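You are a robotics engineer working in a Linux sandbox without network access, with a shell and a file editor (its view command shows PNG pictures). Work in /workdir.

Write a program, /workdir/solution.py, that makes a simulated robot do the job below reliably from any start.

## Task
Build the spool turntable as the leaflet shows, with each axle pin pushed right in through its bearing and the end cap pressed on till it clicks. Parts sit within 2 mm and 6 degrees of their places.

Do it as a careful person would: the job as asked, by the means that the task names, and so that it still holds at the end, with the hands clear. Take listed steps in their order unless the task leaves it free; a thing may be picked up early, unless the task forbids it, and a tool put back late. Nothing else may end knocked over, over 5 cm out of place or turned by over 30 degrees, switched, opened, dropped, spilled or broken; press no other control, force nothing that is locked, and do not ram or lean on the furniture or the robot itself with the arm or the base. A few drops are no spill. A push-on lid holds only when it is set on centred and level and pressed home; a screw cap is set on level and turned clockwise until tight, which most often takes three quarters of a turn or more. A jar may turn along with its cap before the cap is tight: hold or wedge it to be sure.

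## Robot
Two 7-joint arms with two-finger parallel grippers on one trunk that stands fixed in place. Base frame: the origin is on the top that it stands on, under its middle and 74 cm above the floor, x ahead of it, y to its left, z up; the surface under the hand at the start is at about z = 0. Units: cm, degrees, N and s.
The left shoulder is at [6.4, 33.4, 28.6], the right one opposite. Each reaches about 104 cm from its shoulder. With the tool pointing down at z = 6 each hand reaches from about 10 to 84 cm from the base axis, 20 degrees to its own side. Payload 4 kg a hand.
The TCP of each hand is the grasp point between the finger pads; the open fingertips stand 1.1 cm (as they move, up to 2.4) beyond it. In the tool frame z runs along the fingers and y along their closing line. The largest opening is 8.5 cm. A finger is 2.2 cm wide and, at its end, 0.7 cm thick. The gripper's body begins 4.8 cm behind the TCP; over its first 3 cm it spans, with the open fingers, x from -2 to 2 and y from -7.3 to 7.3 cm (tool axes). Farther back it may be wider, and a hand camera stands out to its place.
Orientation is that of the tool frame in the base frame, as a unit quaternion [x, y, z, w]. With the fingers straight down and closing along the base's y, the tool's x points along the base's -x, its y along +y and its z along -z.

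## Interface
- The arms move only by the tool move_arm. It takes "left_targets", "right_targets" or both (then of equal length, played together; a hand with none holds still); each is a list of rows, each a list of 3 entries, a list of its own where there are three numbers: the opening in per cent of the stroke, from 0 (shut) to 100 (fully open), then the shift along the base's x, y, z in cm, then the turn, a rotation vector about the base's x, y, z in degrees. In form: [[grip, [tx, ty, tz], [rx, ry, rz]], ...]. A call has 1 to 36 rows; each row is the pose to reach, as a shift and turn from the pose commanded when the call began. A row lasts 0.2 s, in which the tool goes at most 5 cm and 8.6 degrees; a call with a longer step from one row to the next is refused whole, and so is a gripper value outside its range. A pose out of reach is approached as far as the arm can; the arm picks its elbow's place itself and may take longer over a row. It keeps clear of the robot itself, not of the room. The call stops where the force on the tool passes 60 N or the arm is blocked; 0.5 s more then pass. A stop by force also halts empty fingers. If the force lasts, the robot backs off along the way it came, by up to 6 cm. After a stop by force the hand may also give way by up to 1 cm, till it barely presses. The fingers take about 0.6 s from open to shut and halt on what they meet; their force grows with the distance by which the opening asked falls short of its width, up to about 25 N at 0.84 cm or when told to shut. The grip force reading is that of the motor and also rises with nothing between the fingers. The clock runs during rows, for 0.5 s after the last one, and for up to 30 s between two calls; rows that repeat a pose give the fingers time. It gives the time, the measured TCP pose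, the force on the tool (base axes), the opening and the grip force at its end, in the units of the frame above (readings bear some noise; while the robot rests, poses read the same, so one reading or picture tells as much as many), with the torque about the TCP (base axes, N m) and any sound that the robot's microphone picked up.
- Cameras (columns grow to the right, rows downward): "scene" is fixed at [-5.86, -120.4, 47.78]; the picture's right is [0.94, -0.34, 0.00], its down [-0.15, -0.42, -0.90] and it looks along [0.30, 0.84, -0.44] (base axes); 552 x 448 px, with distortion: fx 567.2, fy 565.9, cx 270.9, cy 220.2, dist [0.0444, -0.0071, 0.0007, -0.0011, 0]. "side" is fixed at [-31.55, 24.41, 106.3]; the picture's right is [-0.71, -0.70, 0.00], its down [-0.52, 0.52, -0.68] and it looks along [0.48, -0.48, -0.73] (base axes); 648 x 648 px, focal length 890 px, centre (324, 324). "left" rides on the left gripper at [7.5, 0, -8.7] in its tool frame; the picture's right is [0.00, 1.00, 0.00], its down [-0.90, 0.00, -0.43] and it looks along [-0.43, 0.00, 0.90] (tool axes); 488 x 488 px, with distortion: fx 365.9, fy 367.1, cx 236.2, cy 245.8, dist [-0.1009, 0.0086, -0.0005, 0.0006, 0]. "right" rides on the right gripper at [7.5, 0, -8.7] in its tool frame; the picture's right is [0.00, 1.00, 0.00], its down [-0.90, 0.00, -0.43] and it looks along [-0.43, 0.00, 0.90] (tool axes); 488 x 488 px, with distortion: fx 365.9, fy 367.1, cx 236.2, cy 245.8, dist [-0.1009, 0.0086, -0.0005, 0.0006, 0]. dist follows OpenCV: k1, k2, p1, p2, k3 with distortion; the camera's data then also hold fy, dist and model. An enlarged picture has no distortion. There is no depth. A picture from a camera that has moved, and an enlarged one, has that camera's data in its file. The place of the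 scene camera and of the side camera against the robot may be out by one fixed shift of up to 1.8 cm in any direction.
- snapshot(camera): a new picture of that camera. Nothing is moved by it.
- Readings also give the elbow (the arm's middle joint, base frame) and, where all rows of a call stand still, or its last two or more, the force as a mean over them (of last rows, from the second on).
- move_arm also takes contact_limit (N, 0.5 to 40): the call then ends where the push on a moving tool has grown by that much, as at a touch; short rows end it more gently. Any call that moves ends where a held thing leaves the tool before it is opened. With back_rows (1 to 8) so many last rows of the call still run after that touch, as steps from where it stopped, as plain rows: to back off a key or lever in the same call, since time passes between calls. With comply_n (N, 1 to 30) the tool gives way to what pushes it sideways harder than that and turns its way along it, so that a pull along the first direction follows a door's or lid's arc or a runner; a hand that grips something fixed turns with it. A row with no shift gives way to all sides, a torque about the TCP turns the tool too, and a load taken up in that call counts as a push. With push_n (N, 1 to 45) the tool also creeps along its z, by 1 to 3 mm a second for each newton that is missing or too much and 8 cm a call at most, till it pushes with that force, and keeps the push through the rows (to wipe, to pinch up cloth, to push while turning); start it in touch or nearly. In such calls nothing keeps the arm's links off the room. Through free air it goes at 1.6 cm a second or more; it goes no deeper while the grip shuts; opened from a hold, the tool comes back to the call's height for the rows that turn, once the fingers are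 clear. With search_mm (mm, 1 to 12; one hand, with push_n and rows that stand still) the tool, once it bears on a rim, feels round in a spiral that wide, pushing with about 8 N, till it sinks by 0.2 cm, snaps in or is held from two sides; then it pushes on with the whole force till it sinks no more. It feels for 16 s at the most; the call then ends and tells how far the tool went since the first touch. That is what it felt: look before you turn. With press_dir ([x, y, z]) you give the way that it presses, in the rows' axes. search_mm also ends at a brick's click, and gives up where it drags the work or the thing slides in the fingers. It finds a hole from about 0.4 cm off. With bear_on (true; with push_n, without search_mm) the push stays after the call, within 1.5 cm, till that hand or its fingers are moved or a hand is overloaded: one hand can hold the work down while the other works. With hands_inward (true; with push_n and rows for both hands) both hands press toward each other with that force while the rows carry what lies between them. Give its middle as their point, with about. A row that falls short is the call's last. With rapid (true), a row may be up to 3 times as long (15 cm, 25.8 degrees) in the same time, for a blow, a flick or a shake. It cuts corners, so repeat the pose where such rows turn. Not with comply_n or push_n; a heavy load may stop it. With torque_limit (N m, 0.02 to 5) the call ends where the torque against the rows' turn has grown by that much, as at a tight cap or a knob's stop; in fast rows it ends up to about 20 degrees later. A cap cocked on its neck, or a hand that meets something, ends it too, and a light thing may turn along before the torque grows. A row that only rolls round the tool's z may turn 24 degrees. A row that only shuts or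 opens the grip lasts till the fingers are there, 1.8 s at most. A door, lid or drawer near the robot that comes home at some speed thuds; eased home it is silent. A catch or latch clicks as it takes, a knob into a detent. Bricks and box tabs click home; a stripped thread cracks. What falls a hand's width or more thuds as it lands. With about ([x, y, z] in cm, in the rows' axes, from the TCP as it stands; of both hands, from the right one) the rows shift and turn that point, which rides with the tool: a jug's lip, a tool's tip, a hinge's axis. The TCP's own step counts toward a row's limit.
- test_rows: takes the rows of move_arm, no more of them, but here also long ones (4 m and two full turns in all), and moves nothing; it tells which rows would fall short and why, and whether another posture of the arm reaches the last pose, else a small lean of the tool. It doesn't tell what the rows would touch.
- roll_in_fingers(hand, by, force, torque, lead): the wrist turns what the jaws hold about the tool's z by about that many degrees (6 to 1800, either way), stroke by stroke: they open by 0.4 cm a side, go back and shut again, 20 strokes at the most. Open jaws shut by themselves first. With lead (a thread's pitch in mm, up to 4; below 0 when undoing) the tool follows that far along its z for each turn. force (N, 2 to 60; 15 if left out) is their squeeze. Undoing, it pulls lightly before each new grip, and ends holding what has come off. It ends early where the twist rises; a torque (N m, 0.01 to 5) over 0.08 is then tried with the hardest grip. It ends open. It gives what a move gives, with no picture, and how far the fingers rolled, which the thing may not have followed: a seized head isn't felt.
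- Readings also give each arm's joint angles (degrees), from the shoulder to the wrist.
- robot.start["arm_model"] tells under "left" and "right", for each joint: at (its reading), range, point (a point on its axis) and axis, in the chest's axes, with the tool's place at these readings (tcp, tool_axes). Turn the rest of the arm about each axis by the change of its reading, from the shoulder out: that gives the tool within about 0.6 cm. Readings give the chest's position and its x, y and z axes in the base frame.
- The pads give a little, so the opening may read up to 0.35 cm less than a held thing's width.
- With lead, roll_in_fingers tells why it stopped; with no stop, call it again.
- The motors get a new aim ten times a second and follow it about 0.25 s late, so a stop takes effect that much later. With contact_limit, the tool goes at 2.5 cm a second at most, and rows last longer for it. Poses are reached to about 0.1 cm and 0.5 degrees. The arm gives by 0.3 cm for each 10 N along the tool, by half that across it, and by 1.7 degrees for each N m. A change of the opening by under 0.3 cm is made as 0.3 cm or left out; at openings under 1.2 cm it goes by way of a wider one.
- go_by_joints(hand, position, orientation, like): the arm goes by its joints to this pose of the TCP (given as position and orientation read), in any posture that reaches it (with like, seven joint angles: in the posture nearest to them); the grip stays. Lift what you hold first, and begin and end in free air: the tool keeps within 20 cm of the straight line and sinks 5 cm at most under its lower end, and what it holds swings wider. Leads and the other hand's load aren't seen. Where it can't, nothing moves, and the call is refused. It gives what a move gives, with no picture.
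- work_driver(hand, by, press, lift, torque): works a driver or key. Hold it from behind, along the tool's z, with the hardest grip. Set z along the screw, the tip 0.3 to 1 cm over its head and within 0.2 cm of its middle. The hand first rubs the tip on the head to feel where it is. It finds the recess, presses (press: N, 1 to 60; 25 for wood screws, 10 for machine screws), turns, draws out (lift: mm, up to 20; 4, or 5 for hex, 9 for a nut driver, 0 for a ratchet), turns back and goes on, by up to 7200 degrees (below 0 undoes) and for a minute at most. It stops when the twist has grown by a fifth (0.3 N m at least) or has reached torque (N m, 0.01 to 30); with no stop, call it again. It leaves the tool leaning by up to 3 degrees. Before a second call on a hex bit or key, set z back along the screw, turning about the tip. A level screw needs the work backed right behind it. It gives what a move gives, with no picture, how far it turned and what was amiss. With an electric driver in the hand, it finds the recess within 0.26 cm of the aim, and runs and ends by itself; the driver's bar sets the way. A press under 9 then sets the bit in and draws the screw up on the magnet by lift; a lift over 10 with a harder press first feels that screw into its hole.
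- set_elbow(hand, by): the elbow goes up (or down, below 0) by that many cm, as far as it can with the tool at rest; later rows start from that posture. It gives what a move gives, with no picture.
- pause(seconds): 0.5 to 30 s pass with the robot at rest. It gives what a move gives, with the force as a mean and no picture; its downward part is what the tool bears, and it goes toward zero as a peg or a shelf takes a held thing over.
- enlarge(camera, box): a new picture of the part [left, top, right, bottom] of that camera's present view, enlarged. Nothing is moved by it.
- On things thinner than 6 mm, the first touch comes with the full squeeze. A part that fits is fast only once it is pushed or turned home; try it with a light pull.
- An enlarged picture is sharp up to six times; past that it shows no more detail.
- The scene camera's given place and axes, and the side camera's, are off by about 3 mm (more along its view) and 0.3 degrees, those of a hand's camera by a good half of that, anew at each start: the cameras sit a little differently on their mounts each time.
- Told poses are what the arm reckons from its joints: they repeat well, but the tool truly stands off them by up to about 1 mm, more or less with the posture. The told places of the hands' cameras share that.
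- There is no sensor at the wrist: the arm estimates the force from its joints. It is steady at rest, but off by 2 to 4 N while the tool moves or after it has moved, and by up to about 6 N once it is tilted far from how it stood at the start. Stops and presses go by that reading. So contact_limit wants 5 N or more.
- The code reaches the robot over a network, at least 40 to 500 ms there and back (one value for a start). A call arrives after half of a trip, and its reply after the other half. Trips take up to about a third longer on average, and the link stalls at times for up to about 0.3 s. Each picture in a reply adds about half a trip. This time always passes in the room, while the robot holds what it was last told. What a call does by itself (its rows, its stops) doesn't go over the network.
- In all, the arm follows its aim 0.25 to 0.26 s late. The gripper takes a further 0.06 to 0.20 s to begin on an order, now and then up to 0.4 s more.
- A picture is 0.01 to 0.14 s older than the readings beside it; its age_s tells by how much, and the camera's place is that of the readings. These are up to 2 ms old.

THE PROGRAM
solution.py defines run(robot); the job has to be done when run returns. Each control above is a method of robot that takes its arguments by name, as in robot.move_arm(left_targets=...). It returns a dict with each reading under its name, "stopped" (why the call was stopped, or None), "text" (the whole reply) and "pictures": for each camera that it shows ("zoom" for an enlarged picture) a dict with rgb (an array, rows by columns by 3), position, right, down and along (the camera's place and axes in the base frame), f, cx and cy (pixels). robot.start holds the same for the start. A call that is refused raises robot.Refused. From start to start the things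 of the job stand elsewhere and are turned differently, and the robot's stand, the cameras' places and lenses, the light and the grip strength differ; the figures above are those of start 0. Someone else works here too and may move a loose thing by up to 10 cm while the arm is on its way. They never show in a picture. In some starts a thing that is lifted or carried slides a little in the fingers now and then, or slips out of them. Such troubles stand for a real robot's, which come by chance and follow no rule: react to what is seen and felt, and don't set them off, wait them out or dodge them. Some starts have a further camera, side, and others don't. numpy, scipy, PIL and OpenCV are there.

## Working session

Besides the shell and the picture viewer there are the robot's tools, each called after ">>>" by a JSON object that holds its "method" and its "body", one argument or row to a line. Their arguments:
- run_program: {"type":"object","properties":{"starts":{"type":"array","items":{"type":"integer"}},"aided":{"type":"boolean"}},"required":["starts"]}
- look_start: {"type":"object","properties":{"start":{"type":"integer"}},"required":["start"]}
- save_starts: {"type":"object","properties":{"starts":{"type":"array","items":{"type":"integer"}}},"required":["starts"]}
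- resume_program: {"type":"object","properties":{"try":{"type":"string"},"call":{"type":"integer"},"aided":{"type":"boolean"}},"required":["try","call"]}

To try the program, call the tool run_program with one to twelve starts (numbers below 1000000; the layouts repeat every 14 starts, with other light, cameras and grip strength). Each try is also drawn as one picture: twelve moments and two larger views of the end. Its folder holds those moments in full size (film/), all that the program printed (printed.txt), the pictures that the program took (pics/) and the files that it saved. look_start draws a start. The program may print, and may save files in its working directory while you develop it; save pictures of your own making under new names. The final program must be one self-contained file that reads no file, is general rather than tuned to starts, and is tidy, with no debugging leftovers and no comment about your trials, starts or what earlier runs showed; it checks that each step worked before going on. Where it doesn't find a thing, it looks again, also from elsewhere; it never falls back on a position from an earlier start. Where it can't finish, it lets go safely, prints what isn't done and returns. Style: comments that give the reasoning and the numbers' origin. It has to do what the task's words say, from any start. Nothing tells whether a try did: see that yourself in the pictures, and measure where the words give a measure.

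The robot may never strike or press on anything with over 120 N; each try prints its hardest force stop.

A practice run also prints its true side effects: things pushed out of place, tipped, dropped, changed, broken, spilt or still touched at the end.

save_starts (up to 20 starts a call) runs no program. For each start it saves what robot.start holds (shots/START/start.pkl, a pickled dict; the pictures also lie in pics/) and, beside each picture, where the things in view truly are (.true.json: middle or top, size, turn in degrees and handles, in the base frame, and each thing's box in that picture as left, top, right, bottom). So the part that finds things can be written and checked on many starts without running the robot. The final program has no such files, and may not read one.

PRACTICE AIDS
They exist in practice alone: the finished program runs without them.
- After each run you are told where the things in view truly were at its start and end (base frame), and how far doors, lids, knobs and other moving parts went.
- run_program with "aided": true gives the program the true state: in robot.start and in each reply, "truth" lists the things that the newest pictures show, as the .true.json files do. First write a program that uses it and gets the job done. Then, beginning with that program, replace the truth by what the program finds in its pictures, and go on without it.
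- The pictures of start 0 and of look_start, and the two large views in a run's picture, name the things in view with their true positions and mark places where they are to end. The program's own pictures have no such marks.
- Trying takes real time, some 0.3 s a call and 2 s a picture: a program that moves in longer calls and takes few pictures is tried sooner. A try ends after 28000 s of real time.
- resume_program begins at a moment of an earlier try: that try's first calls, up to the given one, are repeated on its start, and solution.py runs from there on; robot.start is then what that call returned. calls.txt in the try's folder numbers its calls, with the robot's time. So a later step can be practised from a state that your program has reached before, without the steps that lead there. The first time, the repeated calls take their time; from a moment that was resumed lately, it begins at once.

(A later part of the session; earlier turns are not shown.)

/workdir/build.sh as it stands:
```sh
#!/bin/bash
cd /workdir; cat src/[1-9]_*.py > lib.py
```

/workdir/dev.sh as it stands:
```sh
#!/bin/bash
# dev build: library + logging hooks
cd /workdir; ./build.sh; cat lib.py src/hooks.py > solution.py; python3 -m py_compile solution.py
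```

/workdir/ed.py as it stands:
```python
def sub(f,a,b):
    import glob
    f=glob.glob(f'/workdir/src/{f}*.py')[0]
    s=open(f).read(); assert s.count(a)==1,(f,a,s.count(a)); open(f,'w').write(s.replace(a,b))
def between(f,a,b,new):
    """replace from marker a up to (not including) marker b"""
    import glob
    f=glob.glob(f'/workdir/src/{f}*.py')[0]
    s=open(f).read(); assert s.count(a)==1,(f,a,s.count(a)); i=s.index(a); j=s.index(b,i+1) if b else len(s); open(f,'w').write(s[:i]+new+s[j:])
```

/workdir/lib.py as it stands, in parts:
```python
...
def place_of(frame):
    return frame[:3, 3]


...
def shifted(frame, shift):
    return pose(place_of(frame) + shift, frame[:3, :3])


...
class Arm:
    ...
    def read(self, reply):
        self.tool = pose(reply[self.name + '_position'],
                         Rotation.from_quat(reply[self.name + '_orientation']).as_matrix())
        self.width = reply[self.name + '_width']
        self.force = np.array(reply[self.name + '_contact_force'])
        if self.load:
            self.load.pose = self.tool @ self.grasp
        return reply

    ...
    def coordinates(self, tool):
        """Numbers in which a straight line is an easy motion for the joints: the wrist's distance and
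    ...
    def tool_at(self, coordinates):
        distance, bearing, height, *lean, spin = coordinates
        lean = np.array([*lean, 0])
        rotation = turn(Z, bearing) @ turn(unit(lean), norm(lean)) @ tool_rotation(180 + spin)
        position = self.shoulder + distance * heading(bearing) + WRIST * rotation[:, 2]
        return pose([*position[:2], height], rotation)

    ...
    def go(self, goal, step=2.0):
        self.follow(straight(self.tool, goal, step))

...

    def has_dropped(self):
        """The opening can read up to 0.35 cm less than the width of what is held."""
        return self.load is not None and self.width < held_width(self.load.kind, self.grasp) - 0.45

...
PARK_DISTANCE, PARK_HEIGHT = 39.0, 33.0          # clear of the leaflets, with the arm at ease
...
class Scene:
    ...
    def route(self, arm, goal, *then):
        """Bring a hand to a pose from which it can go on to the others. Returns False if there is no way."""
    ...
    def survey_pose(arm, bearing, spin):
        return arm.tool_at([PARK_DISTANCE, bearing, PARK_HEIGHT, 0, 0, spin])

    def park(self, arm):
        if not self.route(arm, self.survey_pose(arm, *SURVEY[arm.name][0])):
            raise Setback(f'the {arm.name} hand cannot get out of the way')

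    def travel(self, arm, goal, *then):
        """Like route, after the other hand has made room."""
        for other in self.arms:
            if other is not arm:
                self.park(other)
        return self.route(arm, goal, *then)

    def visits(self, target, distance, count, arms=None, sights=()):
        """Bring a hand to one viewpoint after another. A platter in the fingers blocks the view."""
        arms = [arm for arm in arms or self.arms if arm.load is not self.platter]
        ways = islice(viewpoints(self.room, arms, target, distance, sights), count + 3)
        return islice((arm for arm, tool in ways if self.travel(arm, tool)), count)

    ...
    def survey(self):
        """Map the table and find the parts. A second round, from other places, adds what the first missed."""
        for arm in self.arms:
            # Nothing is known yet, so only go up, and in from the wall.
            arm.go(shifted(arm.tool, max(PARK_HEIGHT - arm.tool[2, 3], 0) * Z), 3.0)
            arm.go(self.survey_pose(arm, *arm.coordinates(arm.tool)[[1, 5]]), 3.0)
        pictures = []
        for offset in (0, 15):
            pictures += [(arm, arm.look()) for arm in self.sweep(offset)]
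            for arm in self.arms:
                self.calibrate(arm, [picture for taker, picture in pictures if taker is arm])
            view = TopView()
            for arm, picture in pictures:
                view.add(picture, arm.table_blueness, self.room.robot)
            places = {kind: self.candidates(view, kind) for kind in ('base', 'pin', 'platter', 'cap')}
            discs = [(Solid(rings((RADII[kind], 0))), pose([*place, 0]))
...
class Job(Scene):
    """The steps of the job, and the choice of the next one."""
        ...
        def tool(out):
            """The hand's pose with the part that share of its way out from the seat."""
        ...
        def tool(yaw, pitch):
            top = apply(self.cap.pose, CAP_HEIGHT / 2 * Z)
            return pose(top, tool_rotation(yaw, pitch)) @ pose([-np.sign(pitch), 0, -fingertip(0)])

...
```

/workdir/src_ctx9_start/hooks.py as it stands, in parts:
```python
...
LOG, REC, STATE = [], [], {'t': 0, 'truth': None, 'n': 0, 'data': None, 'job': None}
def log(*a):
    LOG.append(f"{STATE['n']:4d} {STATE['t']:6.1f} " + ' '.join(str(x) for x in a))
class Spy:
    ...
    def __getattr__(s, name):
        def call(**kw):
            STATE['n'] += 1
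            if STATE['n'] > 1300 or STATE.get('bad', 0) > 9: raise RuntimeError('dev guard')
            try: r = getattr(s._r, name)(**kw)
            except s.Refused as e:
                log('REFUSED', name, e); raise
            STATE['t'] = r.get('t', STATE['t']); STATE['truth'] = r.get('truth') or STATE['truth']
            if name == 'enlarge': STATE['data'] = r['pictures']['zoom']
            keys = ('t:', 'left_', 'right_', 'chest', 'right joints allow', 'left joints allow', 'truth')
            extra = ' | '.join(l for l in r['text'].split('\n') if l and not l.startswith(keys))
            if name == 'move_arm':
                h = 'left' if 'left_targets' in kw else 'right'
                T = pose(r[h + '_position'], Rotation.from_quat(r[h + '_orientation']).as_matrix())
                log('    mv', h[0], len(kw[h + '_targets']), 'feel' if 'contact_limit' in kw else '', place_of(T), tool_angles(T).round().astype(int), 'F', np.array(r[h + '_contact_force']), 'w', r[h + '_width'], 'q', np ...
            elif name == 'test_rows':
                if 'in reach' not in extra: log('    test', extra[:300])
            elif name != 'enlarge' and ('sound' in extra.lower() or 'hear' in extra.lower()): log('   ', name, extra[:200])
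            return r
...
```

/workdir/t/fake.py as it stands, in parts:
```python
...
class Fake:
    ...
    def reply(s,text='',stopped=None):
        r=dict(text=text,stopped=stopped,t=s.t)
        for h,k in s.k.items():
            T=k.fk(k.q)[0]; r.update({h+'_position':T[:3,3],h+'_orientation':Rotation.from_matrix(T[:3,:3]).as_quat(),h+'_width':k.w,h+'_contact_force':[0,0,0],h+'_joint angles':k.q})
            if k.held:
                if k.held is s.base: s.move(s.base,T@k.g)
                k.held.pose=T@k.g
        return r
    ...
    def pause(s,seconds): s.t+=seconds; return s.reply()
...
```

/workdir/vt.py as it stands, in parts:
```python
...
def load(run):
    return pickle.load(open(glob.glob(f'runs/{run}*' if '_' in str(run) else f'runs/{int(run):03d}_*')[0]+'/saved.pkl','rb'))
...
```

View /workdir/runs/035_start54/film.png

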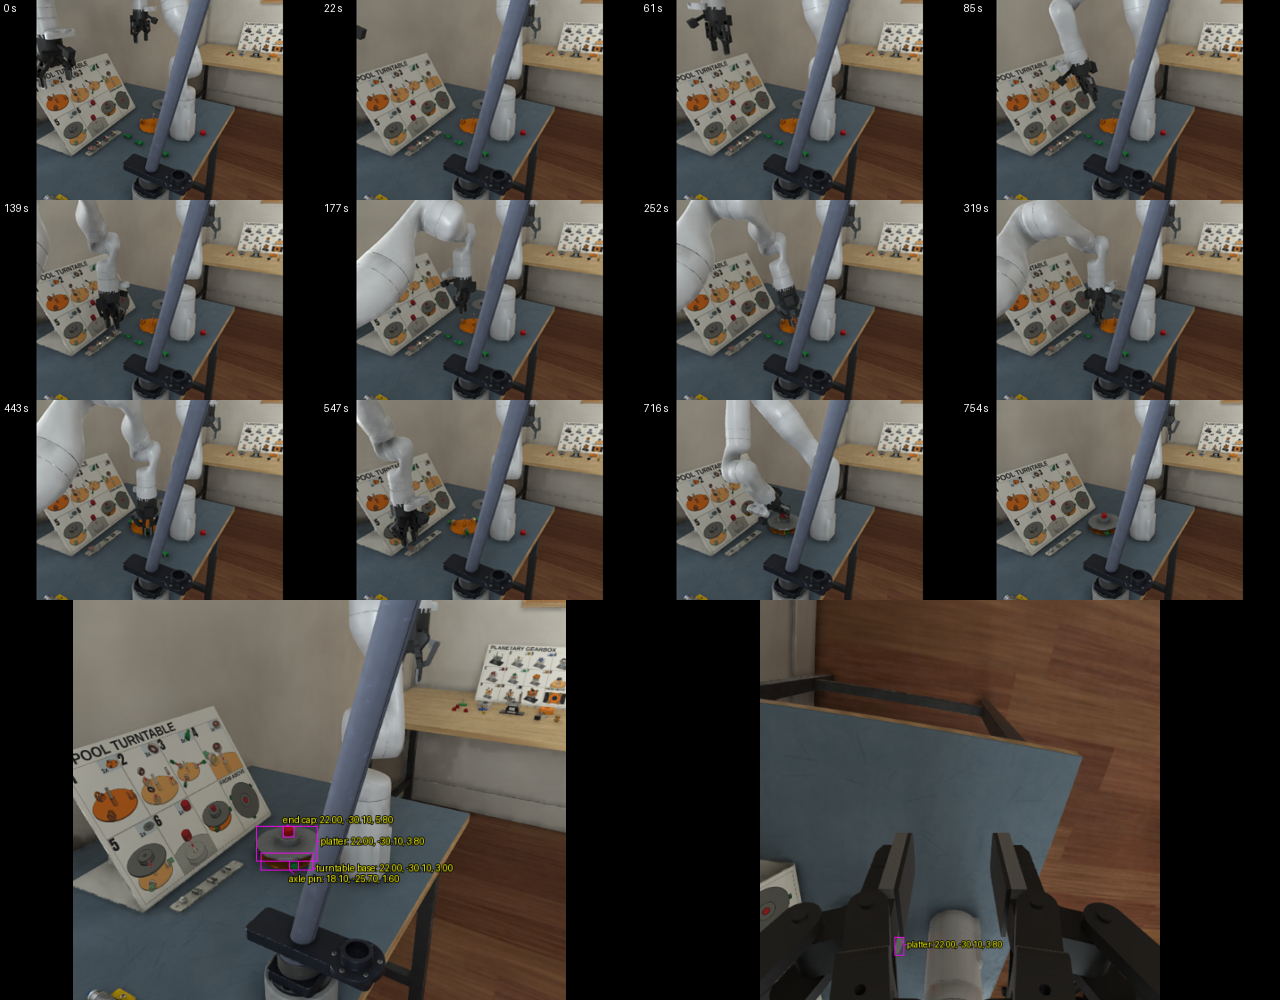

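```bash
cd /workdir; ./lg 035_start64 186 262 | grep -vE "see#|feel" | sed -E 's/ F \[[^]]*\]//; s/would fall short: row [0-9, ]*//; s/; short by.*//' | cut -c1-130 | awk '!/test/ || !seen[$0]++' | head -70
```

```text
188 264 mv l 1 [28.98 -13. 2.84] [66 8 0] w 3.43 q [92 57 47 87 142 -58 -103] 
189 265 mv l 2 [28.99 -13. 2.83] [66 8 0] w 2.16 q [92 57 47 87 142 -58 -103] 
190 267 mv l 3 [29.05 -12.97 4.9] [66 8 0] w 2.16 q [93 55 48 86 144 -61 -103] 
192 268 PLACE bearing 2 in its fork
193 268 test left hand (row 16: the arm would meet the robot's body
195 270 test left hand (row 19: the arm would meet the robot's body
196 270 test left hand (row 15: the arm would meet the robot's body
197 270 test left hand (row 16: the arm would meet the robot's body
199 275 mv l 17 [20.19 -19.1 6.72] [-23 8 0] w 2.16 q [98 46 32 91 155 -45 -34] 
203 278 mv l 1 [20.27 -19.24 6.7] [-23 8 0] w 2.16 q [98 47 33 91 156 -45 -35] 
208 282 mv l 1 [20.24 -19.23 5.55] [-23 8 0] w 2.16 q [97 48 32 91 155 -44 -34] 
210 286 mv l 2 [20.23 -19.21 3.24] [-23 8 0] w 2.76 q [97 50 31 92 154 -40 -34] 
211 287 mv l 6 [19.59 -18.96 8.2] [-23 8 0] w 2.76 q [100 45 34 92 156 -46 -35] 
211 287 INSPECT bearing
214 289 -> misfit bearing 2 in its fork [.13 .03 1.45]
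214 289 PICK pin left -> axle pin 1 cost .0 at [16.98 -3.61 .74] [166. 0 0.]
215 289 test left hand (row 14: the arm would meet the robot's body
217 292 test left hand (row 14: the arm would meet the robot's body
218 292 test left hand (row 15: the arm would meet the robot's body
219 292 test left hand (row 14: the arm would meet the robot's body
219 292 !! pick the left hand has no way to the pin
219 292 RECOVER 
221 296 mv l 5 [19.19 -18.84 11.24] [-23 8 0] w 2.76 q [95 40 25 90 167 -48 -44] 
222 297 PICK pin left -> axle pin 1 cost .0 at [20.58 -10.3 .64] [-164. -1. 0.]
223 297 test left hand (row 14: the arm would meet the robot's body
225 300 test left hand (row 15: the arm would meet the robot's body
226 300 test left hand (row 14: the arm would meet the robot's body
227 300 test left hand (row 14: the arm would meet the robot's body
227 300 !! pick the left hand has no way to the pin
227 300 RECOVER 
229 302 PICK pin left -> axle pin 1 cost .0 at [5.92 -10.89 .69] [165. 0 0.]
230 302 test left hand (row 12: the arm would meet the robot's body
232 305 test left hand (row 13: the arm would meet the robot's body
233 305 test left hand (row 14: the arm would meet the robot's body
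234 305 test left hand (row 13: the arm would meet the robot's body
234 305 !! pick the left hand has no way to the pin
234 305 RECOVER 
236 308 PICK pin left -> axle pin 3 cost .3 at [20.58 -10.3 .64] [16. 1. 0.]
238 312 mv l 10 [19.26 -10.72 7.52] [16 1 0] w 2.76 q [97 40 36 103 149 -46 -62] 
241 314 mv l 1 [19.27 -10.84 5.67] [16 1 0] w 2.76 q [96 42 34 104 148 -44 -60] 
245 319 mv l 2 [19.26 -10.73 2.55] [16 1 0] w 1.61 q [94 46 32 105 145 -40 -58] 
246 320 mv l 3 [19.28 -10.71 4.59] [16 1 0] w 1.61 q [95 43 34 104 147 -42 -59] 
248 321 PLACE axle pin 3
250 326 mv l 18 [26.25 -30.9 10.06] [96 0 0] w 1.61 q [88 66 53 46 133 -83 -150] 
254 329 mv l 2 [26.16 -30.86 6.42] [96 0 0] w 1.61 q [89 68 52 48 132 -80 -148] 
259 334 mv l 1 [26.22 -30.88 3.43] [97 0 0] w 1.61 q [89 71 52 49 130 -78 -149] 
260 335 mv l 1 [26.23 -30.83 3.38] [96 0 0] w 1.61 q [89 71 52 49 131 -78 -148] 
```

```bash
cd /workdir; cat > t/t32.py <<'EOF'
import glob,re,sys
import numpy as np
for f in sorted(glob.glob('runs/02[5-9]*/log.txt')+glob.glob('runs/03[0-9]*/log.txt')):
    L=open(f).read().split('\n'); last={}; first=None; n=0; mx5=0
    for l in L:
        m=re.match(r' *(\d+) +[\d.]+ +mv (\w) .*? q \[([^\]]*)\]',l)
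        if m:
            q=np.array(m[3].split(),int); mx5=max(mx5,abs(q[4]))
            if q[5]<0:
                n+=1
                if first is None: first=(m[1],m[2],last.get(m[2]),q); 
                end=m[1]
            last[m[2]]=q
    if n or mx5>100: print(f[5:-8],n,mx5,first,end if n else '')
EOF
python3 t/t32.py; ./lg 035_start64 100 187 | grep -E "mv l|PICK|SEARCH|PLACE" | sed -E 's/ F \[[^]]*\]//' | cut -c1-110 | awk 'NR>22' | tail -14
```

```text
035_start64 173 173 ('1', 'l', None, array([ 60,  38,  35,  48, 159, -98, -34])) 604
159 230 mv l 3 [28.98 .22 5.05] [90 2 -1] w 2.16 q [90 44 50 115 134 -45 -102] 
161 232 PLACE bearing 3 in its fork
163 236 mv l 16 [25.58 -26.21 6.56] [97 0 -1] w 2.16 q [94 63 52 64 133 -72 -142] 
167 240 mv l 1 [25.7 -26.22 6.6] [97 2 -1] w 2.16 q [93 64 53 62 134 -75 -144] 
168 241 mv l 3 feel [25.53 -26.21 5.22] [97 2 -1] w 2.16 q [93 65 52 62 134 -73 -143] 
172 244 mv l 1 [25.58 -26.2 5.39] [97 0 -1] w 2.16 q [94 64 52 65 133 -71 -142] 
173 245 mv l 1 [25.56 -26.33 5.3] [97 0 -1] w 2.16 q [94 64 52 65 133 -71 -142] 
174 247 mv l 8 feel [25.62 -26.22 3.18] [97 0 -1] w 2.16 q [94 66 51 66 132 -69 -141] 
175 248 mv l 2 [25.61 -26.14 3.03] [97 0 -1] w 2.73 q [94 66 51 66 132 -69 -141] 
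176 250 mv l 7 [25.52 -26.16 8.01] [97 0 -1] w 2.73 q [94 62 53 64 134 -74 -143] 
179 251 PICK bearing left -> bearing 2 in its fork cost .1 at [29.14 -12.74 1.1] [66. 8. 0.]
181 256 mv l 9 [28.77 -13.47 7.67] [66 8 0] w 3.43 q [93 53 49 84 145 -64 -105] 
184 259 mv l 1 [28.91 -13.35 5.76] [66 9 0] w 3.43 q [93 56 48 84 145 -64 -105] 
185 261 mv l 7 feel [29.06 -12.89 2.66] [66 9 0] w 3.43 q [92 58 47 85 143 -60 -104] 
```

```bash
cd /workdir; ls shots | tr '\n' ' '; cat > t/t33.py <<'EOF'
import glob,re
import numpy as np
rows={}
for f in sorted(glob.glob('runs/02[5-9]*/log.txt')+glob.glob('runs/03[0-9]*/log.txt')):
    d={}
    for l in open(f):
        m=re.match(r' *(\d+) +[\d.]+ +mv (\w) .*? q \[([^\]]*)\]',l)
        if m and m[2] not in d: d[m[2]]=np.array(m[3].split(),int)
        if len(d)==2: break
    rows[int(f.split('start')[1].split('/')[0])]=d
print(len(rows))
for h in 'lr':
    Q=np.array([d[h] for s,d in rows.items() if s!=64]); print(h,Q.min(0),Q.max(0))
for s in (8,22,36,50,64): print(s, rows.get(s))
EOF
python3 t/t33.py; head -22 runs/035_start64/log.txt | grep " mv " | sed -E 's/^ *([0-9]+) +[0-9.]+ +/\1 /; s/  +/ /g; s/ F \[[^]]*\]//' | cut -c1-110 | head -8
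```

```text
0 1 10 11 12 13 2 3 4 5 6 7 8 9 55
l [ 31  20 -25  20  -6  82 123] [ 55  52  10  77  13 108 144]
r [ -32    4   13   67  -21   78 -148] [  55   29   96   99   -2   88 -132]
8 {'l': array([ 47,  37,   1,  49,  -1,  94, 134]), 'r': array([   1,   15,   36,   87,   -9,   81, -145])}
22 {'l': array([ 41,  24, -12,  72,   5,  84, 127]), 'r': array([  23,   10,   56,   92,   -9,   82, -147])}
36 {'l': array([ 36,  43,   0,  38,   0,  98, 144]), 'r': array([ -14,   29,   32,   67,  -15,   88, -138])}
50 {'l': array([ 33,  25, -25,  73,  10,  84, 123]), 'r': array([ -15,    6,   22,   95,   -2,   80, -142])}
64 {'l': array([ 60,  38,  35,  48, 159, -98, -34]), 'r': array([   0,   24,   39,   77,  -15,   85, -142])}
1 mv l 1 [45.42 -7.35 34.77] [0 0 0] w 8.53 q [ 60 38 35 48 159 -98 -34] 
2 mv l 6 [33.24 5.05 32.99] [0 0 0] w 8.53 q [ 76 12 37 91 173 -79 -37] 
3 mv r 3 [ 48.34 -52.39 33.08] [0 0 0] w 8.53 q [ 0 24 39 77 -15 85 -142] 
4 mv r 3 [ 41.48 -49.19 32.91] [0 0 0] w 8.53 q [ 7 12 40 91 -8 79 -146] 
6 mv r 19 [ 12.79 -71.44 32.95] [100 0 0] w 8.53 q [-49 12 39 91 -8 80 9] 
8 mv l 21 [22.44 -2.32 33.03] [115 0 0] w 8.53 q [ 111 16 61 92 166 -81 -164] 
12 mv l 17 [36. 7.89 32.97] [30 0 0] w 8.53 q [ 80 14 52 91 169 -80 -58] 
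16 mv l 24 [43.32 44.2 32.95] [180 0 0] w 8.53 q [ 40 30 90 91 150 -89 -129] 
```

>>> {"method": "save_starts", "body": {
  "starts": [64,1008,1022,1036,1050,1064,1078,1002,1016,1030,1044,1058,1072,1003,1004,1005,1006,1007,1009,1010]
}}

```text
shots/64: start.pkl, pics/000_scene.true.json, pics/000_right.true.json, pics/000_left.true.json, pics/000_side.true.json
shots/1008: start.pkl, pics/000_scene.true.json, pics/000_right.true.json, pics/000_left.true.json, pics/000_side.true.json
shots/1022: start.pkl, pics/000_scene.true.json, pics/000_right.true.json, pics/000_left.true.json, pics/000_side.true.json
shots/1036: start.pkl, pics/000_scene.true.json, pics/000_right.true.json, pics/000_left.true.json, pics/000_side.true.json
shots/1050: start.pkl, pics/000_scene.true.json, pics/000_right.true.json, pics/000_left.true.json, pics/000_side.true.json
shots/1064: start.pkl, pics/000_scene.true.json, pics/000_right.true.json, pics/000_left.true.json, pics/000_side.true.json
shots/1078: start.pkl, pics/000_scene.true.json, pics/000_right.true.json, pics/000_left.true.json, pics/000_side.true.json
shots/1002: start.pkl, pics/000_scene.true.json, pics/000_right.true.json, pics/000_left.true.json, pics/000_side.true.json
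shots/1016: start.pkl, pics/000_scene.true.json, pics/000_right.true.json, pics/000_left.true.json, pics/000_side.true.json
shots/1030: start.pkl, pics/000_scene.true.json, pics/000_right.true.json, pics/000_left.true.json, pics/000_side.true.json
shots/1044: start.pkl, pics/000_scene.true.json, pics/000_right.true.json, pics/000_left.true.json, pics/000_side.true.json
shots/1058: start.pkl, pics/000_scene.true.json, pics/000_right.true.json, pics/000_left.true.json, pics/000_side.true.json
shots/1072: start.pkl, pics/000_scene.true.json, pics/000_right.true.json, pics/000_left.true.json, pics/000_side.true.json
shots/1003: start.pkl, pics/000_scene.true.json, pics/000_right.true.json, pics/000_left.true.json, pics/000_side.true.json
shots/1004: start.pkl, pics/000_scene.true.json, pics/000_right.true.json, pics/000_left.true.json, pics/000_side.true.json
shots/1005: start.pkl, pics/000_scene.true.json, pics/000_right.true.json, pics/000_left.true.json, pics/000_side.true.json
shots/1006: start.pkl, pics/000_scene.true.json, pics/000_right.true.json, pics/000_left.true.json, pics/000_side.true.json
shots/1007: start.pkl, pics/000_scene.true.json, pics/000_right.true.json, pics/000_left.true.json, pics/000_side.true.json
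shots/1009: start.pkl, pics/000_scene.true.json, pics/000_right.true.json, pics/000_left.true.json, pics/000_side.true.json
shots/1010: start.pkl, pics/000_scene.true.json, pics/000_right.true.json, pics/000_left.true.json, pics/000_side.true.json
```

```bash
cd /workdir; cat > t/t34.py <<'EOF'
import glob,pickle,numpy as np
for f in sorted(glob.glob('shots/*/start.pkl'),key=lambda f:int(f.split('/')[1])):
    n=int(f.split('/')[1])
    if n<14: continue
    s=pickle.load(open(f,'rb'))
    print(n,n%14,*[f"{np.round(s[h+'_position']).astype(int)} {np.round(s[h+'_joint angles']).astype(int)}" for h in('left','right')])
print(s['arm_model']['left']['range'])
EOF
python3 t/t34.py | sed -E 's/  +/ /g; s/\[ /[/g'
```

```text
64 8 [45 -7 35] [60 38 35 48 159 -98 -34] [48 -52 25] [0 26 38 87 -17 72 -140]
1002 8 [38 0 27] [42 22 -6 85 2 73 132] [39 -56 34] [-17 13 24 87 -5 81 -139]
1003 9 [54 -1 28] [31 41 -8 51 5 88 142] [44 -61 27] [-27 24 15 84 -6 73 -137]
1004 10 [54 -2 28] [33 43 -9 48 6 89 141] [42 -63 32] [-25 22 23 79 -9 81 -132]
1005 11 [37 -5 34] [50 25 0 68 0 87 130] [46 -62 28] [-21 27 24 78 -11 77 -134]
1006 12 [37 -5 33] [54 25 6 70 -3 85 132] [41 -47 28] [7 12 36 100 -7 70 -149]
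1007 13 [38 -1 26] [42 24 -7 85 3 71 130] [42 -51 33] [0 13 35 88 -8 81 -144]
1008 0 [54 -4 32] [34 45 -10 37 7 98 140] [46 -56 24] [-10 26 30 89 -13 69 -138]
1009 1 [54 -6 31] [34 47 -15 34 11 99 137] [39 -52 35] [-1 10 35 89 -6 82 -143]
1010 2 [37 -4 27] [45 26 -6 81 3 74 128] [47 -53 25] [-1 26 38 88 -16 71 -138]
1016 8 [54 -7 28] [30 50 -33 38 25 96 130] [40 -42 33] [-138 -41 -73 95 -39 97 -116]
1022 0 [54 -3 32] [33 44 -11 38 7 98 140] [44 -52 25] [-1 21 36 94 -13 69 -140]
1030 8 [45 -8 35] [46 37 2 47 -1 96 135] [37 -46 32] [0 3 25 100 -1 77 -154]
1036 0 [38 -3 27] [47 25 -3 81 1 74 130] [49 -57 24] [-12 29 29 83 -15 71 -138]
1044 8 [45 -8 35] [48 37 4 47 -3 96 136] [42 -63 26] [-31 23 13 86 -5 72 -135]
1050 0 [38 -2 27] [43 24 -7 83 3 74 130] [44 -61 26] [-23 25 21 84 -9 73 -136]
1058 8 [54 -8 30] [40 48 0 34 0 97 140] [47 -58 27] [-16 27 25 82 -11 74 -139]
1064 0 [59 0 27] [28 49 -14 40 10 92 144] [47 -54 33] [0 23 42 77 -15 85 -139]
1072 8 [38 -3 33] [50 23 3 73 -1 84 132] [47 -49 30] [10 22 47 86 -17 79 -142]
1078 0 [54 -6 31] [40 47 4 34 -3 98 142] [48 -54 29] [-3 26 38 81 -16 78 -139]
[[-175.0, 175.0], [-126.0, 126.0], [-175.0, 175.0], [2.0, 145.0], [-175.0, 175.0], [-117.0, 117.0], [-175.0, 175.0]]
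```

```bash
cd /workdir; cat > exp/e17.py <<'EOF'
def work(job):
    for arm in job.arms:
        arm.go(shifted(arm.tool, max(PARK_HEIGHT - arm.tool[2, 3], 0) * Z), 3.0)
        arm.go(job.survey_pose(arm, *arm.coordinates(arm.tool)[[1, 5]]), 3.0)
    for arm in job.arms:
        side = np.sign(arm.shoulder[1])
        def q(): return np.round(arm.robot.pause(seconds=0.5)[arm.name + '_joint angles']).astype(int)
        q0 = q()
        if min(q0[[1, 5]]) > 0: continue
        print(arm.name, q0, np.round(arm.robot.start['arm_model'][arm.name]['axis'][0], 1))
        _, bearing, _, _, _, spin = arm.coordinates(arm.tool)
        for c in ([39, bearing, 33, 0, 0, spin], [31, bearing, 36, 0, 0, spin], [28, bearing, 35, 0, -30, spin], [28, bearing, 35, 0, -52, spin]):
            try:
                arm.go(arm.tool_at(c), 3.0)
                before = q()
                for like in ([-side * bearing, 12, 0, 90, 0, 80, -side * spin], before):
                    t = STATE['t']
                    try:
                        r = arm.read(arm.robot.go_by_joints(hand=arm.name, position=place_of(arm.tool).tolist(), orientation=Rotation.from_matrix(arm.tool[:3, :3]).as_quat().tolist(), like=[float(x) for x in like]))
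                        print(np.round(c), place_of(arm.tool).round(), before, '->', np.round(r[arm.name + '_joint angles']), f"{STATE['t'] - t:.0f}s", r['stopped'], [l for l in r['text'].split('\n') if not l.startswith(('t:', 'left_', 'right_', 'chest', 'truth'))][:2])
                    except arm.robot.Refused as e:
                        print(np.round(c), before, 'refused', str(e)[:200]); break
            except Setback as e: print(np.round(c), e)
    raise RuntimeError('dev guard')
Job.work = work
EOF
./build.sh; cat lib.py src/hooks.py exp/e17.py > solution.py; python3 -m py_compile solution.py
```

```text
(no output)
```

>>> {"method": "run_program", "body": {
  "starts": [64,1016],
  "aided": true
}}

```text
start 64: the program ran to its end; ended at 81 s after 21 calls; force stops 0; side effects: none; picture: runs/037_start64/film.png
truly, at the start (base frame, cm): turntable base middle [25.0, -21.3, 3.0], turned 7.0 degrees; ball bearing middle [28.9, 0.2, 1.5], turned 0.0 degrees; axle pin middle [20.7, -10.4, 0.7], turned -164.0 degrees; ball bearing middle [28.9, -3.8, 1.5], turned 0.0 degrees; axle pin middle [6.0, -11.1, 0.7], turned 165.0 degrees; ball bearing middle [28.9, -7.8, 1.5], turned 0.0 degrees; axle pin middle [17.1, -3.8, 0.7], turned 166.0 degrees; ball bearing middle [29.0, 3.6, 1.6], turned -90.0 degrees; platter middle [26.8, -42.8, 1.1], turned 174.0 degrees; end cap middle [16.3, -45.7, 0.8], turned 170.0 degrees; leaflet middle [49.4, -17.5, 13.3], turned -96.0 degrees
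truly, at the end (base frame, cm): turntable base middle [25.0, -21.3, 3.0], turned 7.0 degrees; ball bearing middle [28.9, 0.2, 1.5], turned 0.0 degrees; axle pin middle [20.7, -10.4, 0.7], turned -164.0 degrees; ball bearing middle [28.9, -3.8, 1.5], turned 0.0 degrees; axle pin middle [6.0, -11.1, 0.7], turned 165.0 degrees; ball bearing middle [28.9, -7.8, 1.5], turned 0.0 degrees; axle pin middle [17.1, -3.8, 0.7], turned 166.0 degrees; ball bearing middle [29.0, 3.6, 1.6], turned -90.0 degrees; platter middle [26.8, -42.8, 1.1], turned 174.0 degrees; end cap middle [16.3, -45.7, 0.8], turned 170.0 degrees; leaflet middle [49.4, -17.5, 13.3], turned -96.0 degrees
left [ 75  12  37  91 173 -80 -37] [ 0.  0. -1.]
[  39.  -46.   33.    0.    0. -134.] [33.  5. 33.] [ 75  12  37  90 172 -80 -37] -> [ 41.  12.  -5.  89.   1.  79. 133.] 12s None []
[  39.  -46.   33.    0.    0. -134.] [33.  5. 33.] [ 75  12  37  90 172 -80 -37] -> [ 76.  12.  39.  91. 172. -80. -37.] 16s None []
[  31.  -46.   36.    0.    0. -134.] [142   9 110  98 172 -84 -32] refused it found no way there; nothing moved
[  28.  -46.   35.    0.  -30. -134.] [36.  2. 35.] [142  17 118 111 148 -51 -12] -> [ 56.  -3.  10. 110.   1.  43. 134.] 10s None []
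[  28.  -46.   35.    0.  -30. -134.] [36.  2. 35.] [142  17 118 111 148 -51 -12] -> [138.  20. 118. 111. 143. -53.  -8.] 10s None []
[  28.  -46.   35.    0.  -52. -134.] [43. -4. 35.] [132   7  95 121 121 -14  13] -> [-13.   7. -63. 118.  48.  10.  89.] 8s None []
[  28.  -46.   35.    0.  -52. -134.] [43. -4. 35.] [132   7  95 121 121 -14  13] -> [131.   8.  95. 122. 118. -14.  16.] 8s None []
dev guard
calls 21 t 81.4 pics 0 cpu 1

start 1016: the program ran to its end; ended at 69 s after 22 calls; force stops 0; side effects: none; picture: runs/037_start1016/film.png
truly, at the start (base frame, cm): turntable base middle [25.0, -21.3, 3.0], turned 7.0 degrees; ball bearing middle [28.9, 0.2, 1.5], turned 0.0 degrees; axle pin middle [20.7, -10.4, 0.7], turned -164.0 degrees; ball bearing middle [28.9, -3.8, 1.5], turned 0.0 degrees; axle pin middle [6.0, -11.1, 0.7], turned 165.0 degrees; ball bearing middle [28.9, -7.8, 1.5], turned 0.0 degrees; axle pin middle [17.1, -3.8, 0.7], turned 166.0 degrees; ball bearing middle [29.0, 3.6, 1.6], turned -90.0 degrees; platter middle [26.8, -42.8, 1.1], turned 174.0 degrees; end cap middle [16.3, -45.7, 0.8], turned 170.0 degrees; leaflet middle [49.4, -17.5, 13.3], turned -96.0 degrees
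truly, at the end (base frame, cm): turntable base middle [25.0, -21.3, 3.0], turned 7.0 degrees; ball bearing middle [28.9, 0.2, 1.5], turned 0.0 degrees; axle pin middle [20.7, -10.4, 0.7], turned -164.0 degrees; ball bearing middle [28.9, -3.8, 1.5], turned 0.0 degrees; axle pin middle [6.0, -11.1, 0.7], turned 165.0 degrees; ball bearing middle [28.9, -7.8, 1.5], turned 0.0 degrees; axle pin middle [17.1, -3.8, 0.7], turned 166.0 degrees; ball bearing middle [29.0, 3.6, 1.6], turned -90.0 degrees; platter middle [26.8, -42.8, 1.1], turned 174.0 degrees; end cap middle [16.3, -45.7, 0.8], turned 170.0 degrees; leaflet middle [49.4, -17.5, 13.3], turned -96.0 degrees; clogged hot end middle [20.9, 24.9, 1.5], turned -90.0 degrees; clamp nut middle [25.3, 40.6, 7.0], turned -90.0 degrees; leaflet middle [48.9, 42.0, 13.3], turned -90.0 degrees
right [-144  -42  -78   88  -42   99 -118] [0. 0. 1.]
[  39.  -14.   33.    0.    0. -166.] [ 44. -42.  33.] [-144  -42  -78   88  -42   99 -118] -> [ -14.   11.   -1.   90.    0.   79. -166.] 7s None []
[  39.  -14.   33.    0.    0. -166.] [ 44. -42.  33.] [-144  -42  -78   88  -42   99 -118] -> [-144.  -42.  -78.   88.  -42.   99. -118.] 7s None []
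[  31.  -14.   36.    0.    0. -166.] [ 36. -41.  36.] [-131  -37  -65   96  -34  100 -115] -> [ -33.   -0.  -18.   97.   -0.   83. -165.] 6s None []
[  31.  -14.   36.    0.    0. -166.] [ 36. -41.  36.] [-131  -37  -65   96  -34  100 -115] -> [-130.  -37.  -65.   96.  -34.  100. -116.] 5s None []
[  28.  -14.   35.    0.  -30. -166.] [ 48. -43.  35.] [-125  -39  -62  108  -59   74 -109] -> [ -44.   -3.  -28.  109.   -3.   44. -163.] 5s None []
[  28.  -14.   35.    0.  -30. -166.] [ 48. -43.  35.] [-125  -39  -62  108  -59   74 -109] -> [-125.  -37.  -63.  108.  -58.   73. -110.] 4s None []
[  28.  -14.   35.    0.  -52. -166.] [ 57. -46.  35.] [-127  -37  -74  119  -89   52  -88] -> [  28.    1.   44.  121.  -17.    6. -148.] 9s None []
[  28.  -14.   35.    0.  -52. -166.] [ 57. -46.  35.] [-127  -37  -74  119  -89   52  -88] -> [-127.  -35.  -75.  119.  -89.   50.  -88.] 8s None []
dev guard
calls 22 t 69.0 pics 0 cpu 1
```

```bash
cd /workdir; cat > /tmp/e.py <<'EOF'
from ed import *
sub(5, """        self.force = np.array(reply[self.name + '_contact_force'])
""", """        self.force = np.array(reply[self.name + '_contact_force'])
        self.joints = np.array(reply[self.name + '_joint angles'])
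""")
sub(5, '''    def has_dropped(self):''', '''    def is_contorted(self):
        """`strain` takes it that joints 2 and 6 bend forward, and that joints 3 and 5 are not turned over."""
        return min(self.joints[[1, 5]]) < 0 or max(abs(self.joints[[2, 4]])) > 100

    def change_posture(self, goal):
        """Go by the joints to a pose in which the hand hangs down, with upper arm and forearm at right
        angles. Joints 1 and 7 then give bearing and spin; the two arms count them opposite ways round."""
        bearing, spin = (-np.sign(self.shoulder[1]) * self.coordinates(goal)[[1, 5]]).tolist()
        with suppress(self.robot.Refused):
            self.read(self.robot.go_by_joints(hand=self.name, position=place_of(goal).tolist(),
                                              orientation=Rotation.from_matrix(goal[:3, :3]).as_quat().tolist(),
                                              like=[bearing, 10, 0, 90, 0, 80, spin]))

    def has_dropped(self):''')
sub(7, '''    def visits(self, target''', '''    def untwist(self):
        """A change of posture may swing a hand out by 20 cm and down by 5, so it is made high up in
        front of the trunk, at a spin that the wrist reaches either way up."""
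        for arm in self.arms:
            if arm.is_contorted():
                bearing, spin = -50 * np.sign(arm.shoulder[1]), 100 * np.sign(arm.coordinates(arm.tool)[5])
                goal = shifted(self.survey_pose(arm, bearing, spin), 5 * Z)
                self.route(arm, goal)
                arm.change_posture(goal)
            self.park(arm)

    def visits(self, target''')
sub(7, '''        pictures = []
        for offset in (0, 15):''', '''        if any(arm.is_contorted() for arm in self.arms):
            self.untwist()
        pictures = []
        for offset in (0, 15):''')
EOF
PYTHONPATH=. python3 /tmp/e.py; grep -n "_width" t/fake.py | cut -c1-220; python3 - <<'EOF'
s=open('/workdir/src/hooks.py').read()
s=s.replace("            elif name == 'test_rows':","            elif name == 'go_by_joints': log('    GBJ', kw['hand'], r[kw['hand'] + '_position'], r[kw['hand'] + '_joint angles'], r['stopped'])\n            elif name == 'test_rows':")
open('/workdir/src/hooks.py','w').write(s)
EOF
./dev.sh
```

```text
36:            T=k.fk(k.q)[0]; r.update({h+'_position':T[:3,3],h+'_orientation':Rotation.from_matrix(T[:3,:3]).as_quat(),h+'_width':k.w,h+'_contact_force':[0,0,0],h+'_joint angles':k.q})
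89:                near=[p for p in s.parts if norm(apply(p.pose,GRIPS[p.kind][1]*Z)-apply(T,1.7*Z))<2.0 and k.w>held_width(p.kind,inverse(T)@p.pose)>k.w-1.4]
91:                    p=k.held=near[0]; k.g=inverse(T)@p.pose; w=held_width(p.kind,k.g); s.nclose+=1
```

>>> {"method": "run_program", "body": {
  "starts": [64,1016,1064],
  "aided": true
}}

```text
start 64: the program ran to its end; ended at 886 s after 650 calls; force stops 0; side effects: none; picture: runs/038_start64/film.png
truly, at the start (base frame, cm): turntable base middle [25.0, -21.3, 3.0], turned 7.0 degrees; ball bearing middle [28.9, 0.2, 1.5], turned 0.0 degrees; axle pin middle [20.7, -10.4, 0.7], turned -164.0 degrees; ball bearing middle [28.9, -3.8, 1.5], turned 0.0 degrees; axle pin middle [6.0, -11.1, 0.7], turned 165.0 degrees; ball bearing middle [28.9, -7.8, 1.5], turned 0.0 degrees; axle pin middle [17.1, -3.8, 0.7], turned 166.0 degrees; ball bearing middle [29.0, 3.6, 1.6], turned -90.0 degrees; platter middle [26.8, -42.8, 1.1], turned 174.0 degrees; end cap middle [16.3, -45.7, 0.8], turned 170.0 degrees; leaflet middle [49.4, -17.5, 13.3], turned -96.0 degrees
truly, at the end (base frame, cm): turntable base middle [24.7, -21.2, 3.0], turned 6.0 degrees; ball bearing middle [24.7, -21.2, 3.2], turned -147.0 degrees; axle pin middle [25.3, -27.1, 1.6], turned 21.0 degrees; ball bearing middle [20.2, -19.2, 1.6], turned -114.0 degrees; axle pin middle [19.4, -18.9, 1.6], turned 51.0 degrees; ball bearing middle [28.7, -18.3, 1.6], turned 126.0 degrees; axle pin middle [29.4, -17.8, 1.6], turned 141.0 degrees; ball bearing middle [25.2, -26.2, 1.6], turned 6.0 degrees; platter middle [24.7, -21.2, 3.8], turned -118.0 degrees; end cap middle [24.7, -21.2, 5.8], turned -67.0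 degrees; leaflet middle [48.9, 42.0, 13.3], turned -90.0 degrees; fan shroud middle [22.8, 42.0, 5.0], turned -90.0 degrees
Trying again: the left arm stopped: stopped in row 10 (left hand): the held thing left the tool; the commanded pose is now the measured one.
Trying again: the left hand has no way to the pin.
Trying again: the left hand has no way to the pin.
Trying again: the left hand has no way to the pin.
Trying again: the left hand has no way to the pin.
Trying again: the left hand has no way to the pin.
The turntable is built.
calls 650 t 886.1 pics 149 cpu 152

start 1016: the program ran to its end; ended at 861 s after 561 calls; force stops 0; side effects: none; picture: runs/038_start1016/film.png
truly, at the start (base frame, cm): turntable base middle [25.0, -21.3, 3.0], turned 7.0 degrees; ball bearing middle [28.9, 0.2, 1.5], turned 0.0 degrees; axle pin middle [20.7, -10.4, 0.7], turned -164.0 degrees; ball bearing middle [28.9, -3.8, 1.5], turned 0.0 degrees; axle pin middle [6.0, -11.1, 0.7], turned 165.0 degrees; ball bearing middle [28.9, -7.8, 1.5], turned 0.0 degrees; axle pin middle [17.1, -3.8, 0.7], turned 166.0 degrees; ball bearing middle [29.0, 3.6, 1.6], turned -90.0 degrees; platter middle [26.8, -42.8, 1.1], turned 174.0 degrees; end cap middle [16.3, -45.7, 0.8], turned 170.0 degrees; leaflet middle [49.4, -17.5, 13.3], turned -96.0 degrees
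truly, at the end (base frame, cm): turntable base middle [24.7, -21.6, 3.0], turned 5.0 degrees; ball bearing middle [25.2, -26.5, 1.6], turned -175.0 degrees; axle pin middle [29.5, -18.2, 1.6], turned 140.0 degrees; ball bearing middle [20.2, -19.5, 1.6], turned 64.0 degrees; axle pin middle [25.3, -27.4, 1.6], turned 168.0 degrees; ball bearing middle [28.8, -18.7, 1.6], turned -55.0 degrees; axle pin middle [19.4, -19.1, 1.6], turned 50.0 degrees; ball bearing middle [24.7, -21.6, 3.2], turned 28.0 degrees; platter middle [24.7, -21.6, 3.8], turned -121.0 degrees; end cap middle [24.7, -21.6, 5.8], turned 37.0 degrees; clamp nut middle [25.3, 40.6, 7.0], turned -90.0 degrees; scrap tray middle [23.0, 62.0, 1.3], turned -87.0 degrees; leaflet middle [48.9, 42.0, 13.3], turned -90.0 degrees; fan shroud middle [22.8, 42.0, 5.0], turned -90.0 degrees; new hot end middle [20.9, 42.0, 4.4], turned -90.0 degrees
Trying again: the left arm stopped: stopped in row 4 (left hand): the held thing left the tool; the commanded pose is now the measured one.
Trying again: the cap is not where it was.
Trying again: the right arm stopped: stopped in row 10 (right hand): the held thing left the tool; the commanded pose is now the measured one.
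The turntable is built.
calls 561 t 860.9 pics 148 cpu 100

start 1064: the program ran to its end; ended at 1161 s after 645 calls; force stops 0; side effects: none; picture: runs/038_start1064/film.png
truly, at the start (base frame, cm): turntable base middle [24.8, -51.1, 3.0], turned -139.0 degrees; ball bearing middle [28.9, -24.8, 1.5], turned 0.0 degrees; axle pin middle [18.9, -33.8, 0.7], turned -141.0 degrees; ball bearing middle [28.9, -28.8, 1.5], turned 0.0 degrees; axle pin middle [19.1, -29.1, 0.7], turned -175.0 degrees; ball bearing middle [28.9, -32.8, 1.5], turned 0.0 degrees; axle pin middle [18.8, -18.4, 0.7], turned -166.0 degrees; ball bearing middle [29.0, -21.4, 1.6], turned -90.0 degrees; platter middle [37.1, -73.6, 1.1], turned 112.0 degrees; end cap middle [10.5, -63.4, 0.8], turned -25.0 degrees; leaflet middle [48.9, 17.0, 13.3], turned -90.0 degrees; leaflet middle [48.1, -38.3, 13.3], turned -88.0 degrees; clamp nut middle [25.3, 15.6, 7.0], turned -90.0 degrees
truly, at the end (base frame, cm): turntable base middle [24.6, -55.1, 3.0], turned 125.0 degrees; ball bearing middle [24.6, -55.1, 3.2], turned -65.0 degrees; axle pin middle [25.1, -60.9, 1.6], turned 9.0 degrees; ball bearing middle [25.0, -60.1, 1.6], turned -175.0 degrees; axle pin middle [29.3, -51.7, 1.6], turned -115.0 degrees; ball bearing middle [20.1, -53.0, 1.6], turned 65.0 degrees; axle pin middle [19.3, -52.6, 1.6], turned 50.0 degrees; ball bearing middle [28.7, -52.2, 1.6], turned 125.0 degrees; platter middle [24.5, -55.1, 3.8], turned -131.0 degrees; end cap middle [24.6, -55.1, 5.8], turned 62.0 degrees; scrap tray middle [23.0, 37.0, 1.3], turned -87.0 degrees
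Trying again: the right arm stopped: stopped in row 13 (right hand): the held thing left the tool; the commanded pose is now the measured one.
The turntable is built.
calls 645 t 1160.9 pics 169 cpu 183
```

```bash
cd /workdir; for s in 64 1016; do head -14 runs/038_start$s/log.txt | grep -E " mv |GBJ|REFUSED|test" | sed -E 's/^ *([0-9]+) +[0-9.]+ +/\1 /; s/  +/ /g; s/ F \[[^]]*\]//' | cut -c1-150 | head -9; echo; done; grep -E "PICK|!!|test " runs/038_start64/log.txt | sed -E 's/^ *([0-9]+) +[0-9.]+ +/\1 /; s/  +/ /g; s/would fall short: row [0-9, ]*//; s/; short by.*//' | cut -c1-110 | sed -n 4,22p
```

```text
1 mv l 1 [45.42 -7.35 34.77] [0 0 0] w 8.53 q [ 60 38 35 48 159 -98 -34] 
2 mv l 6 [33.2 5.02 33.02] [0 0 0] w 8.53 q [ 76 12 37 91 173 -79 -37] 
3 mv r 3 [ 48.34 -52.39 33.08] [0 0 0] w 8.53 q [ 0 24 39 77 -15 85 -142] 
4 mv r 3 [ 41.49 -49.21 32.88] [0 0 0] w 8.53 q [ 7 12 40 91 -8 79 -146] 
6 mv l 9 [31.12 3.1 37.95] [30 0 0] w 8.53 q [ 81 12 40 82 172 -89 -72] 
7 REFUSED go_by_joints it found no way there; nothing moved
9 mv l 24 [43.97 42.06 34.65] [-180 0 0] w 8.53 q [ 42 23 82 89 157 -88 -140] 
10 mv l 13 [33.57 60.55 33.03] [-105 0 0] w 8.53 q [ 10 40 102 91 141 -97 -165] 
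12 mv r 19 [ 12.83 -71.42 33.01] [100 0 0] w 8.53 q [-49 12 39 91 -8 80 9] 

1 mv l 2 [53.93 -6.49 33.02] [0 0 0] w 8.51 q [ 33 51 -32 26 26 106 133] 
2 mv l 8 [36.08 8.18 32.92] [0 0 0] w 8.51 q [ 8 15 -41 89 10 80 130] 
3 mv r 1 [ 40.08 -41.52 32.98] [0 0 0] w 8.51 q [-138 -40 -73 95 -39 98 -116] 
4 mv r 2 [ 43.87 -42.43 33. ] [0 0 0] w 8.51 q [-144 -42 -78 88 -42 100 -118] 
6 mv l 24 [44.31 40.23 32.98] [152 0 0] w 8.51 q [-14 11 -4 90 0 79 39] 
7 mv l 17 [33.61 60.58 33.01] [-105 0 0] w 8.51 q [-28 11 21 90 -4 79 -25] 
9 mv r 23 [31.08 -3.14 38.02] [130 0 0] w 8.51 q [-80 -29 -92 80 -29 98 -66] 
10 GBJ right [31.06, -3.17, 37.99] [53.1, 10.0, 4.4, 81.9, -1.0, 87.8, -98.9] None
12 mv r 24 [ 33.36 -60.73 34.31] [108 0 0] w 8.51 q [-14 12 40 89 -7 82 -18] 

126 test left hand (row 12: the arm would meet the robot's body
127 test left hand (row 17: the arm would meet the robot's body
128 test left hand (row 16: the arm would meet the robot's body
146 PICK bearing left -> bearing 3 in its fork cost 0.0 at [28.99 0.31 1.5 ] [90. -0. 0.]
160 !! place the left arm stopped: stopped in row 10 (left hand): the held thing left the tool; the commanded 
179 test left hand (row 21: joint 7 at its end (1 is at the shoulder)
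181 test left hand (row 21: joint 6, 7 at its end (1 is at the shoulder)
182 test left hand (row 21: joint 6, 7 at its end (1 is at the shoulder)
183 test left hand (row 23: joint 7 at its end (1 is at the shoulder)
184 test left hand (row 11: joint 6, 7 at its end (1 is at the shoulder)
186 test left hand (row 12: joint 7 at its end (1 is at the shoulder)
187 test left hand (row 12: joint 7 at its end (1 is at the shoulder)
188 test left hand (row 11: joint 6, 7 at its end (1 is at the shoulder)
201 PICK bearing right -> bearing 3 in its fork cost 5.1 at [28.99 3.71 1.6 ] [150. -45. 0.]
238 PICK pin left -> axle pin 1 cost 0.0 at [16.97 -3.62 0.74] [166. -0. 0.]
242 test left hand (row 14: the arm would meet the robot's body
244 test left hand (row 15: the arm would meet the robot's body
245 test left hand (row 14: the arm would meet the robot's body
246 test left hand (row 17: the arm would meet the robot's body
```

```bash
cd /workdir; cat > /tmp/e.py <<'EOF'
from ed import *
between(7, "    def untwist(self):", "    def visits(self, target", '''    def untwist(self):
        """A change of posture may swing a hand out by 20 cm and down by 5, so it is made high up in front of
        the trunk. The hand leans outward, since the wrist has to pass through straight to turn over."""
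        for arm in self.arms:
            bearing, spin = -60 * np.sign(arm.shoulder[1]), 100 * np.sign(arm.coordinates(arm.tool)[5])
            for lean in (30, 40, 50):
                if arm.is_contorted():
                    goal = arm.tool_at([PARK_DISTANCE - 3, bearing, PARK_HEIGHT + 5, 0, -lean, spin])
                    self.route(arm, goal)
                    arm.change_posture(goal)
            self.park(arm)

''')
between(5, "    def change_posture(self, goal):", "        with suppress(self.robot.Refused):\n            self.read(self.robot.go_by", '''    def change_posture(self, goal):
        """Go by the joints, into the posture with the upper arm about upright and the forearm level.
        Joints 1 and 7 then give bearing and spin; the two arms count them opposite ways round."""
        bearing, spin = (-np.sign(self.shoulder[1]) * self.coordinates(goal)[[1, 5]]).tolist()
''')
sub(5, "like=[bearing, 10, 0, 90, 0, 80, spin]", "like=[bearing, 10, 0, 90, 0, 50, spin]")
EOF
PYTHONPATH=. python3 /tmp/e.py; cat > exp/e18.py <<'EOF'
def work(job):
    homes = {}
    for arm in job.arms:
        arm.go(shifted(arm.tool, max(PARK_HEIGHT - arm.tool[2, 3], 0) * Z), 3.0)
        arm.go(job.survey_pose(arm, *arm.coordinates(arm.tool)[[1, 5]]), 3.0)
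        homes[arm] = arm.tool_at(arm.coordinates(arm.tool) * [1, 1, 1, 0, 0, 0.85])
    for rep in range(3):
        before = [a.joints.round().astype(int) for a in job.arms]
        if any(a.is_contorted() for a in job.arms):
            try: job.untwist()
            except Setback as e: print(e)
            print(*before, '->', *[a.joints.round().astype(int) for a in job.arms], [bool(a.is_contorted()) for a in job.arms])
        if rep == 2: break
        victim = job.arms[(rep + 1) % 2]; side = np.sign(victim.shoulder[1])
        goal = victim.tool_at([36, -60 * side, 38, 0, -45, -100])
        job.travel(victim, goal)
        try: victim.read(victim.robot.go_by_joints(hand=victim.name, position=place_of(goal).tolist(), orientation=Rotation.from_matrix(goal[:3, :3]).as_quat().tolist(), like=[80, 10, 30, 90, 160, -50, float(-80 * side)]))
        except victim.robot.Refused as e: print('setup refused')
        for a in [victim] + [a for a in job.arms if a is not victim]: job.route(a, homes[a])
    raise RuntimeError('dev guard')
Job.work = work
EOF
./build.sh; cat lib.py src/hooks.py exp/e18.py > solution.py; python3 -m py_compile solution.py
```

```text
(no output)
```

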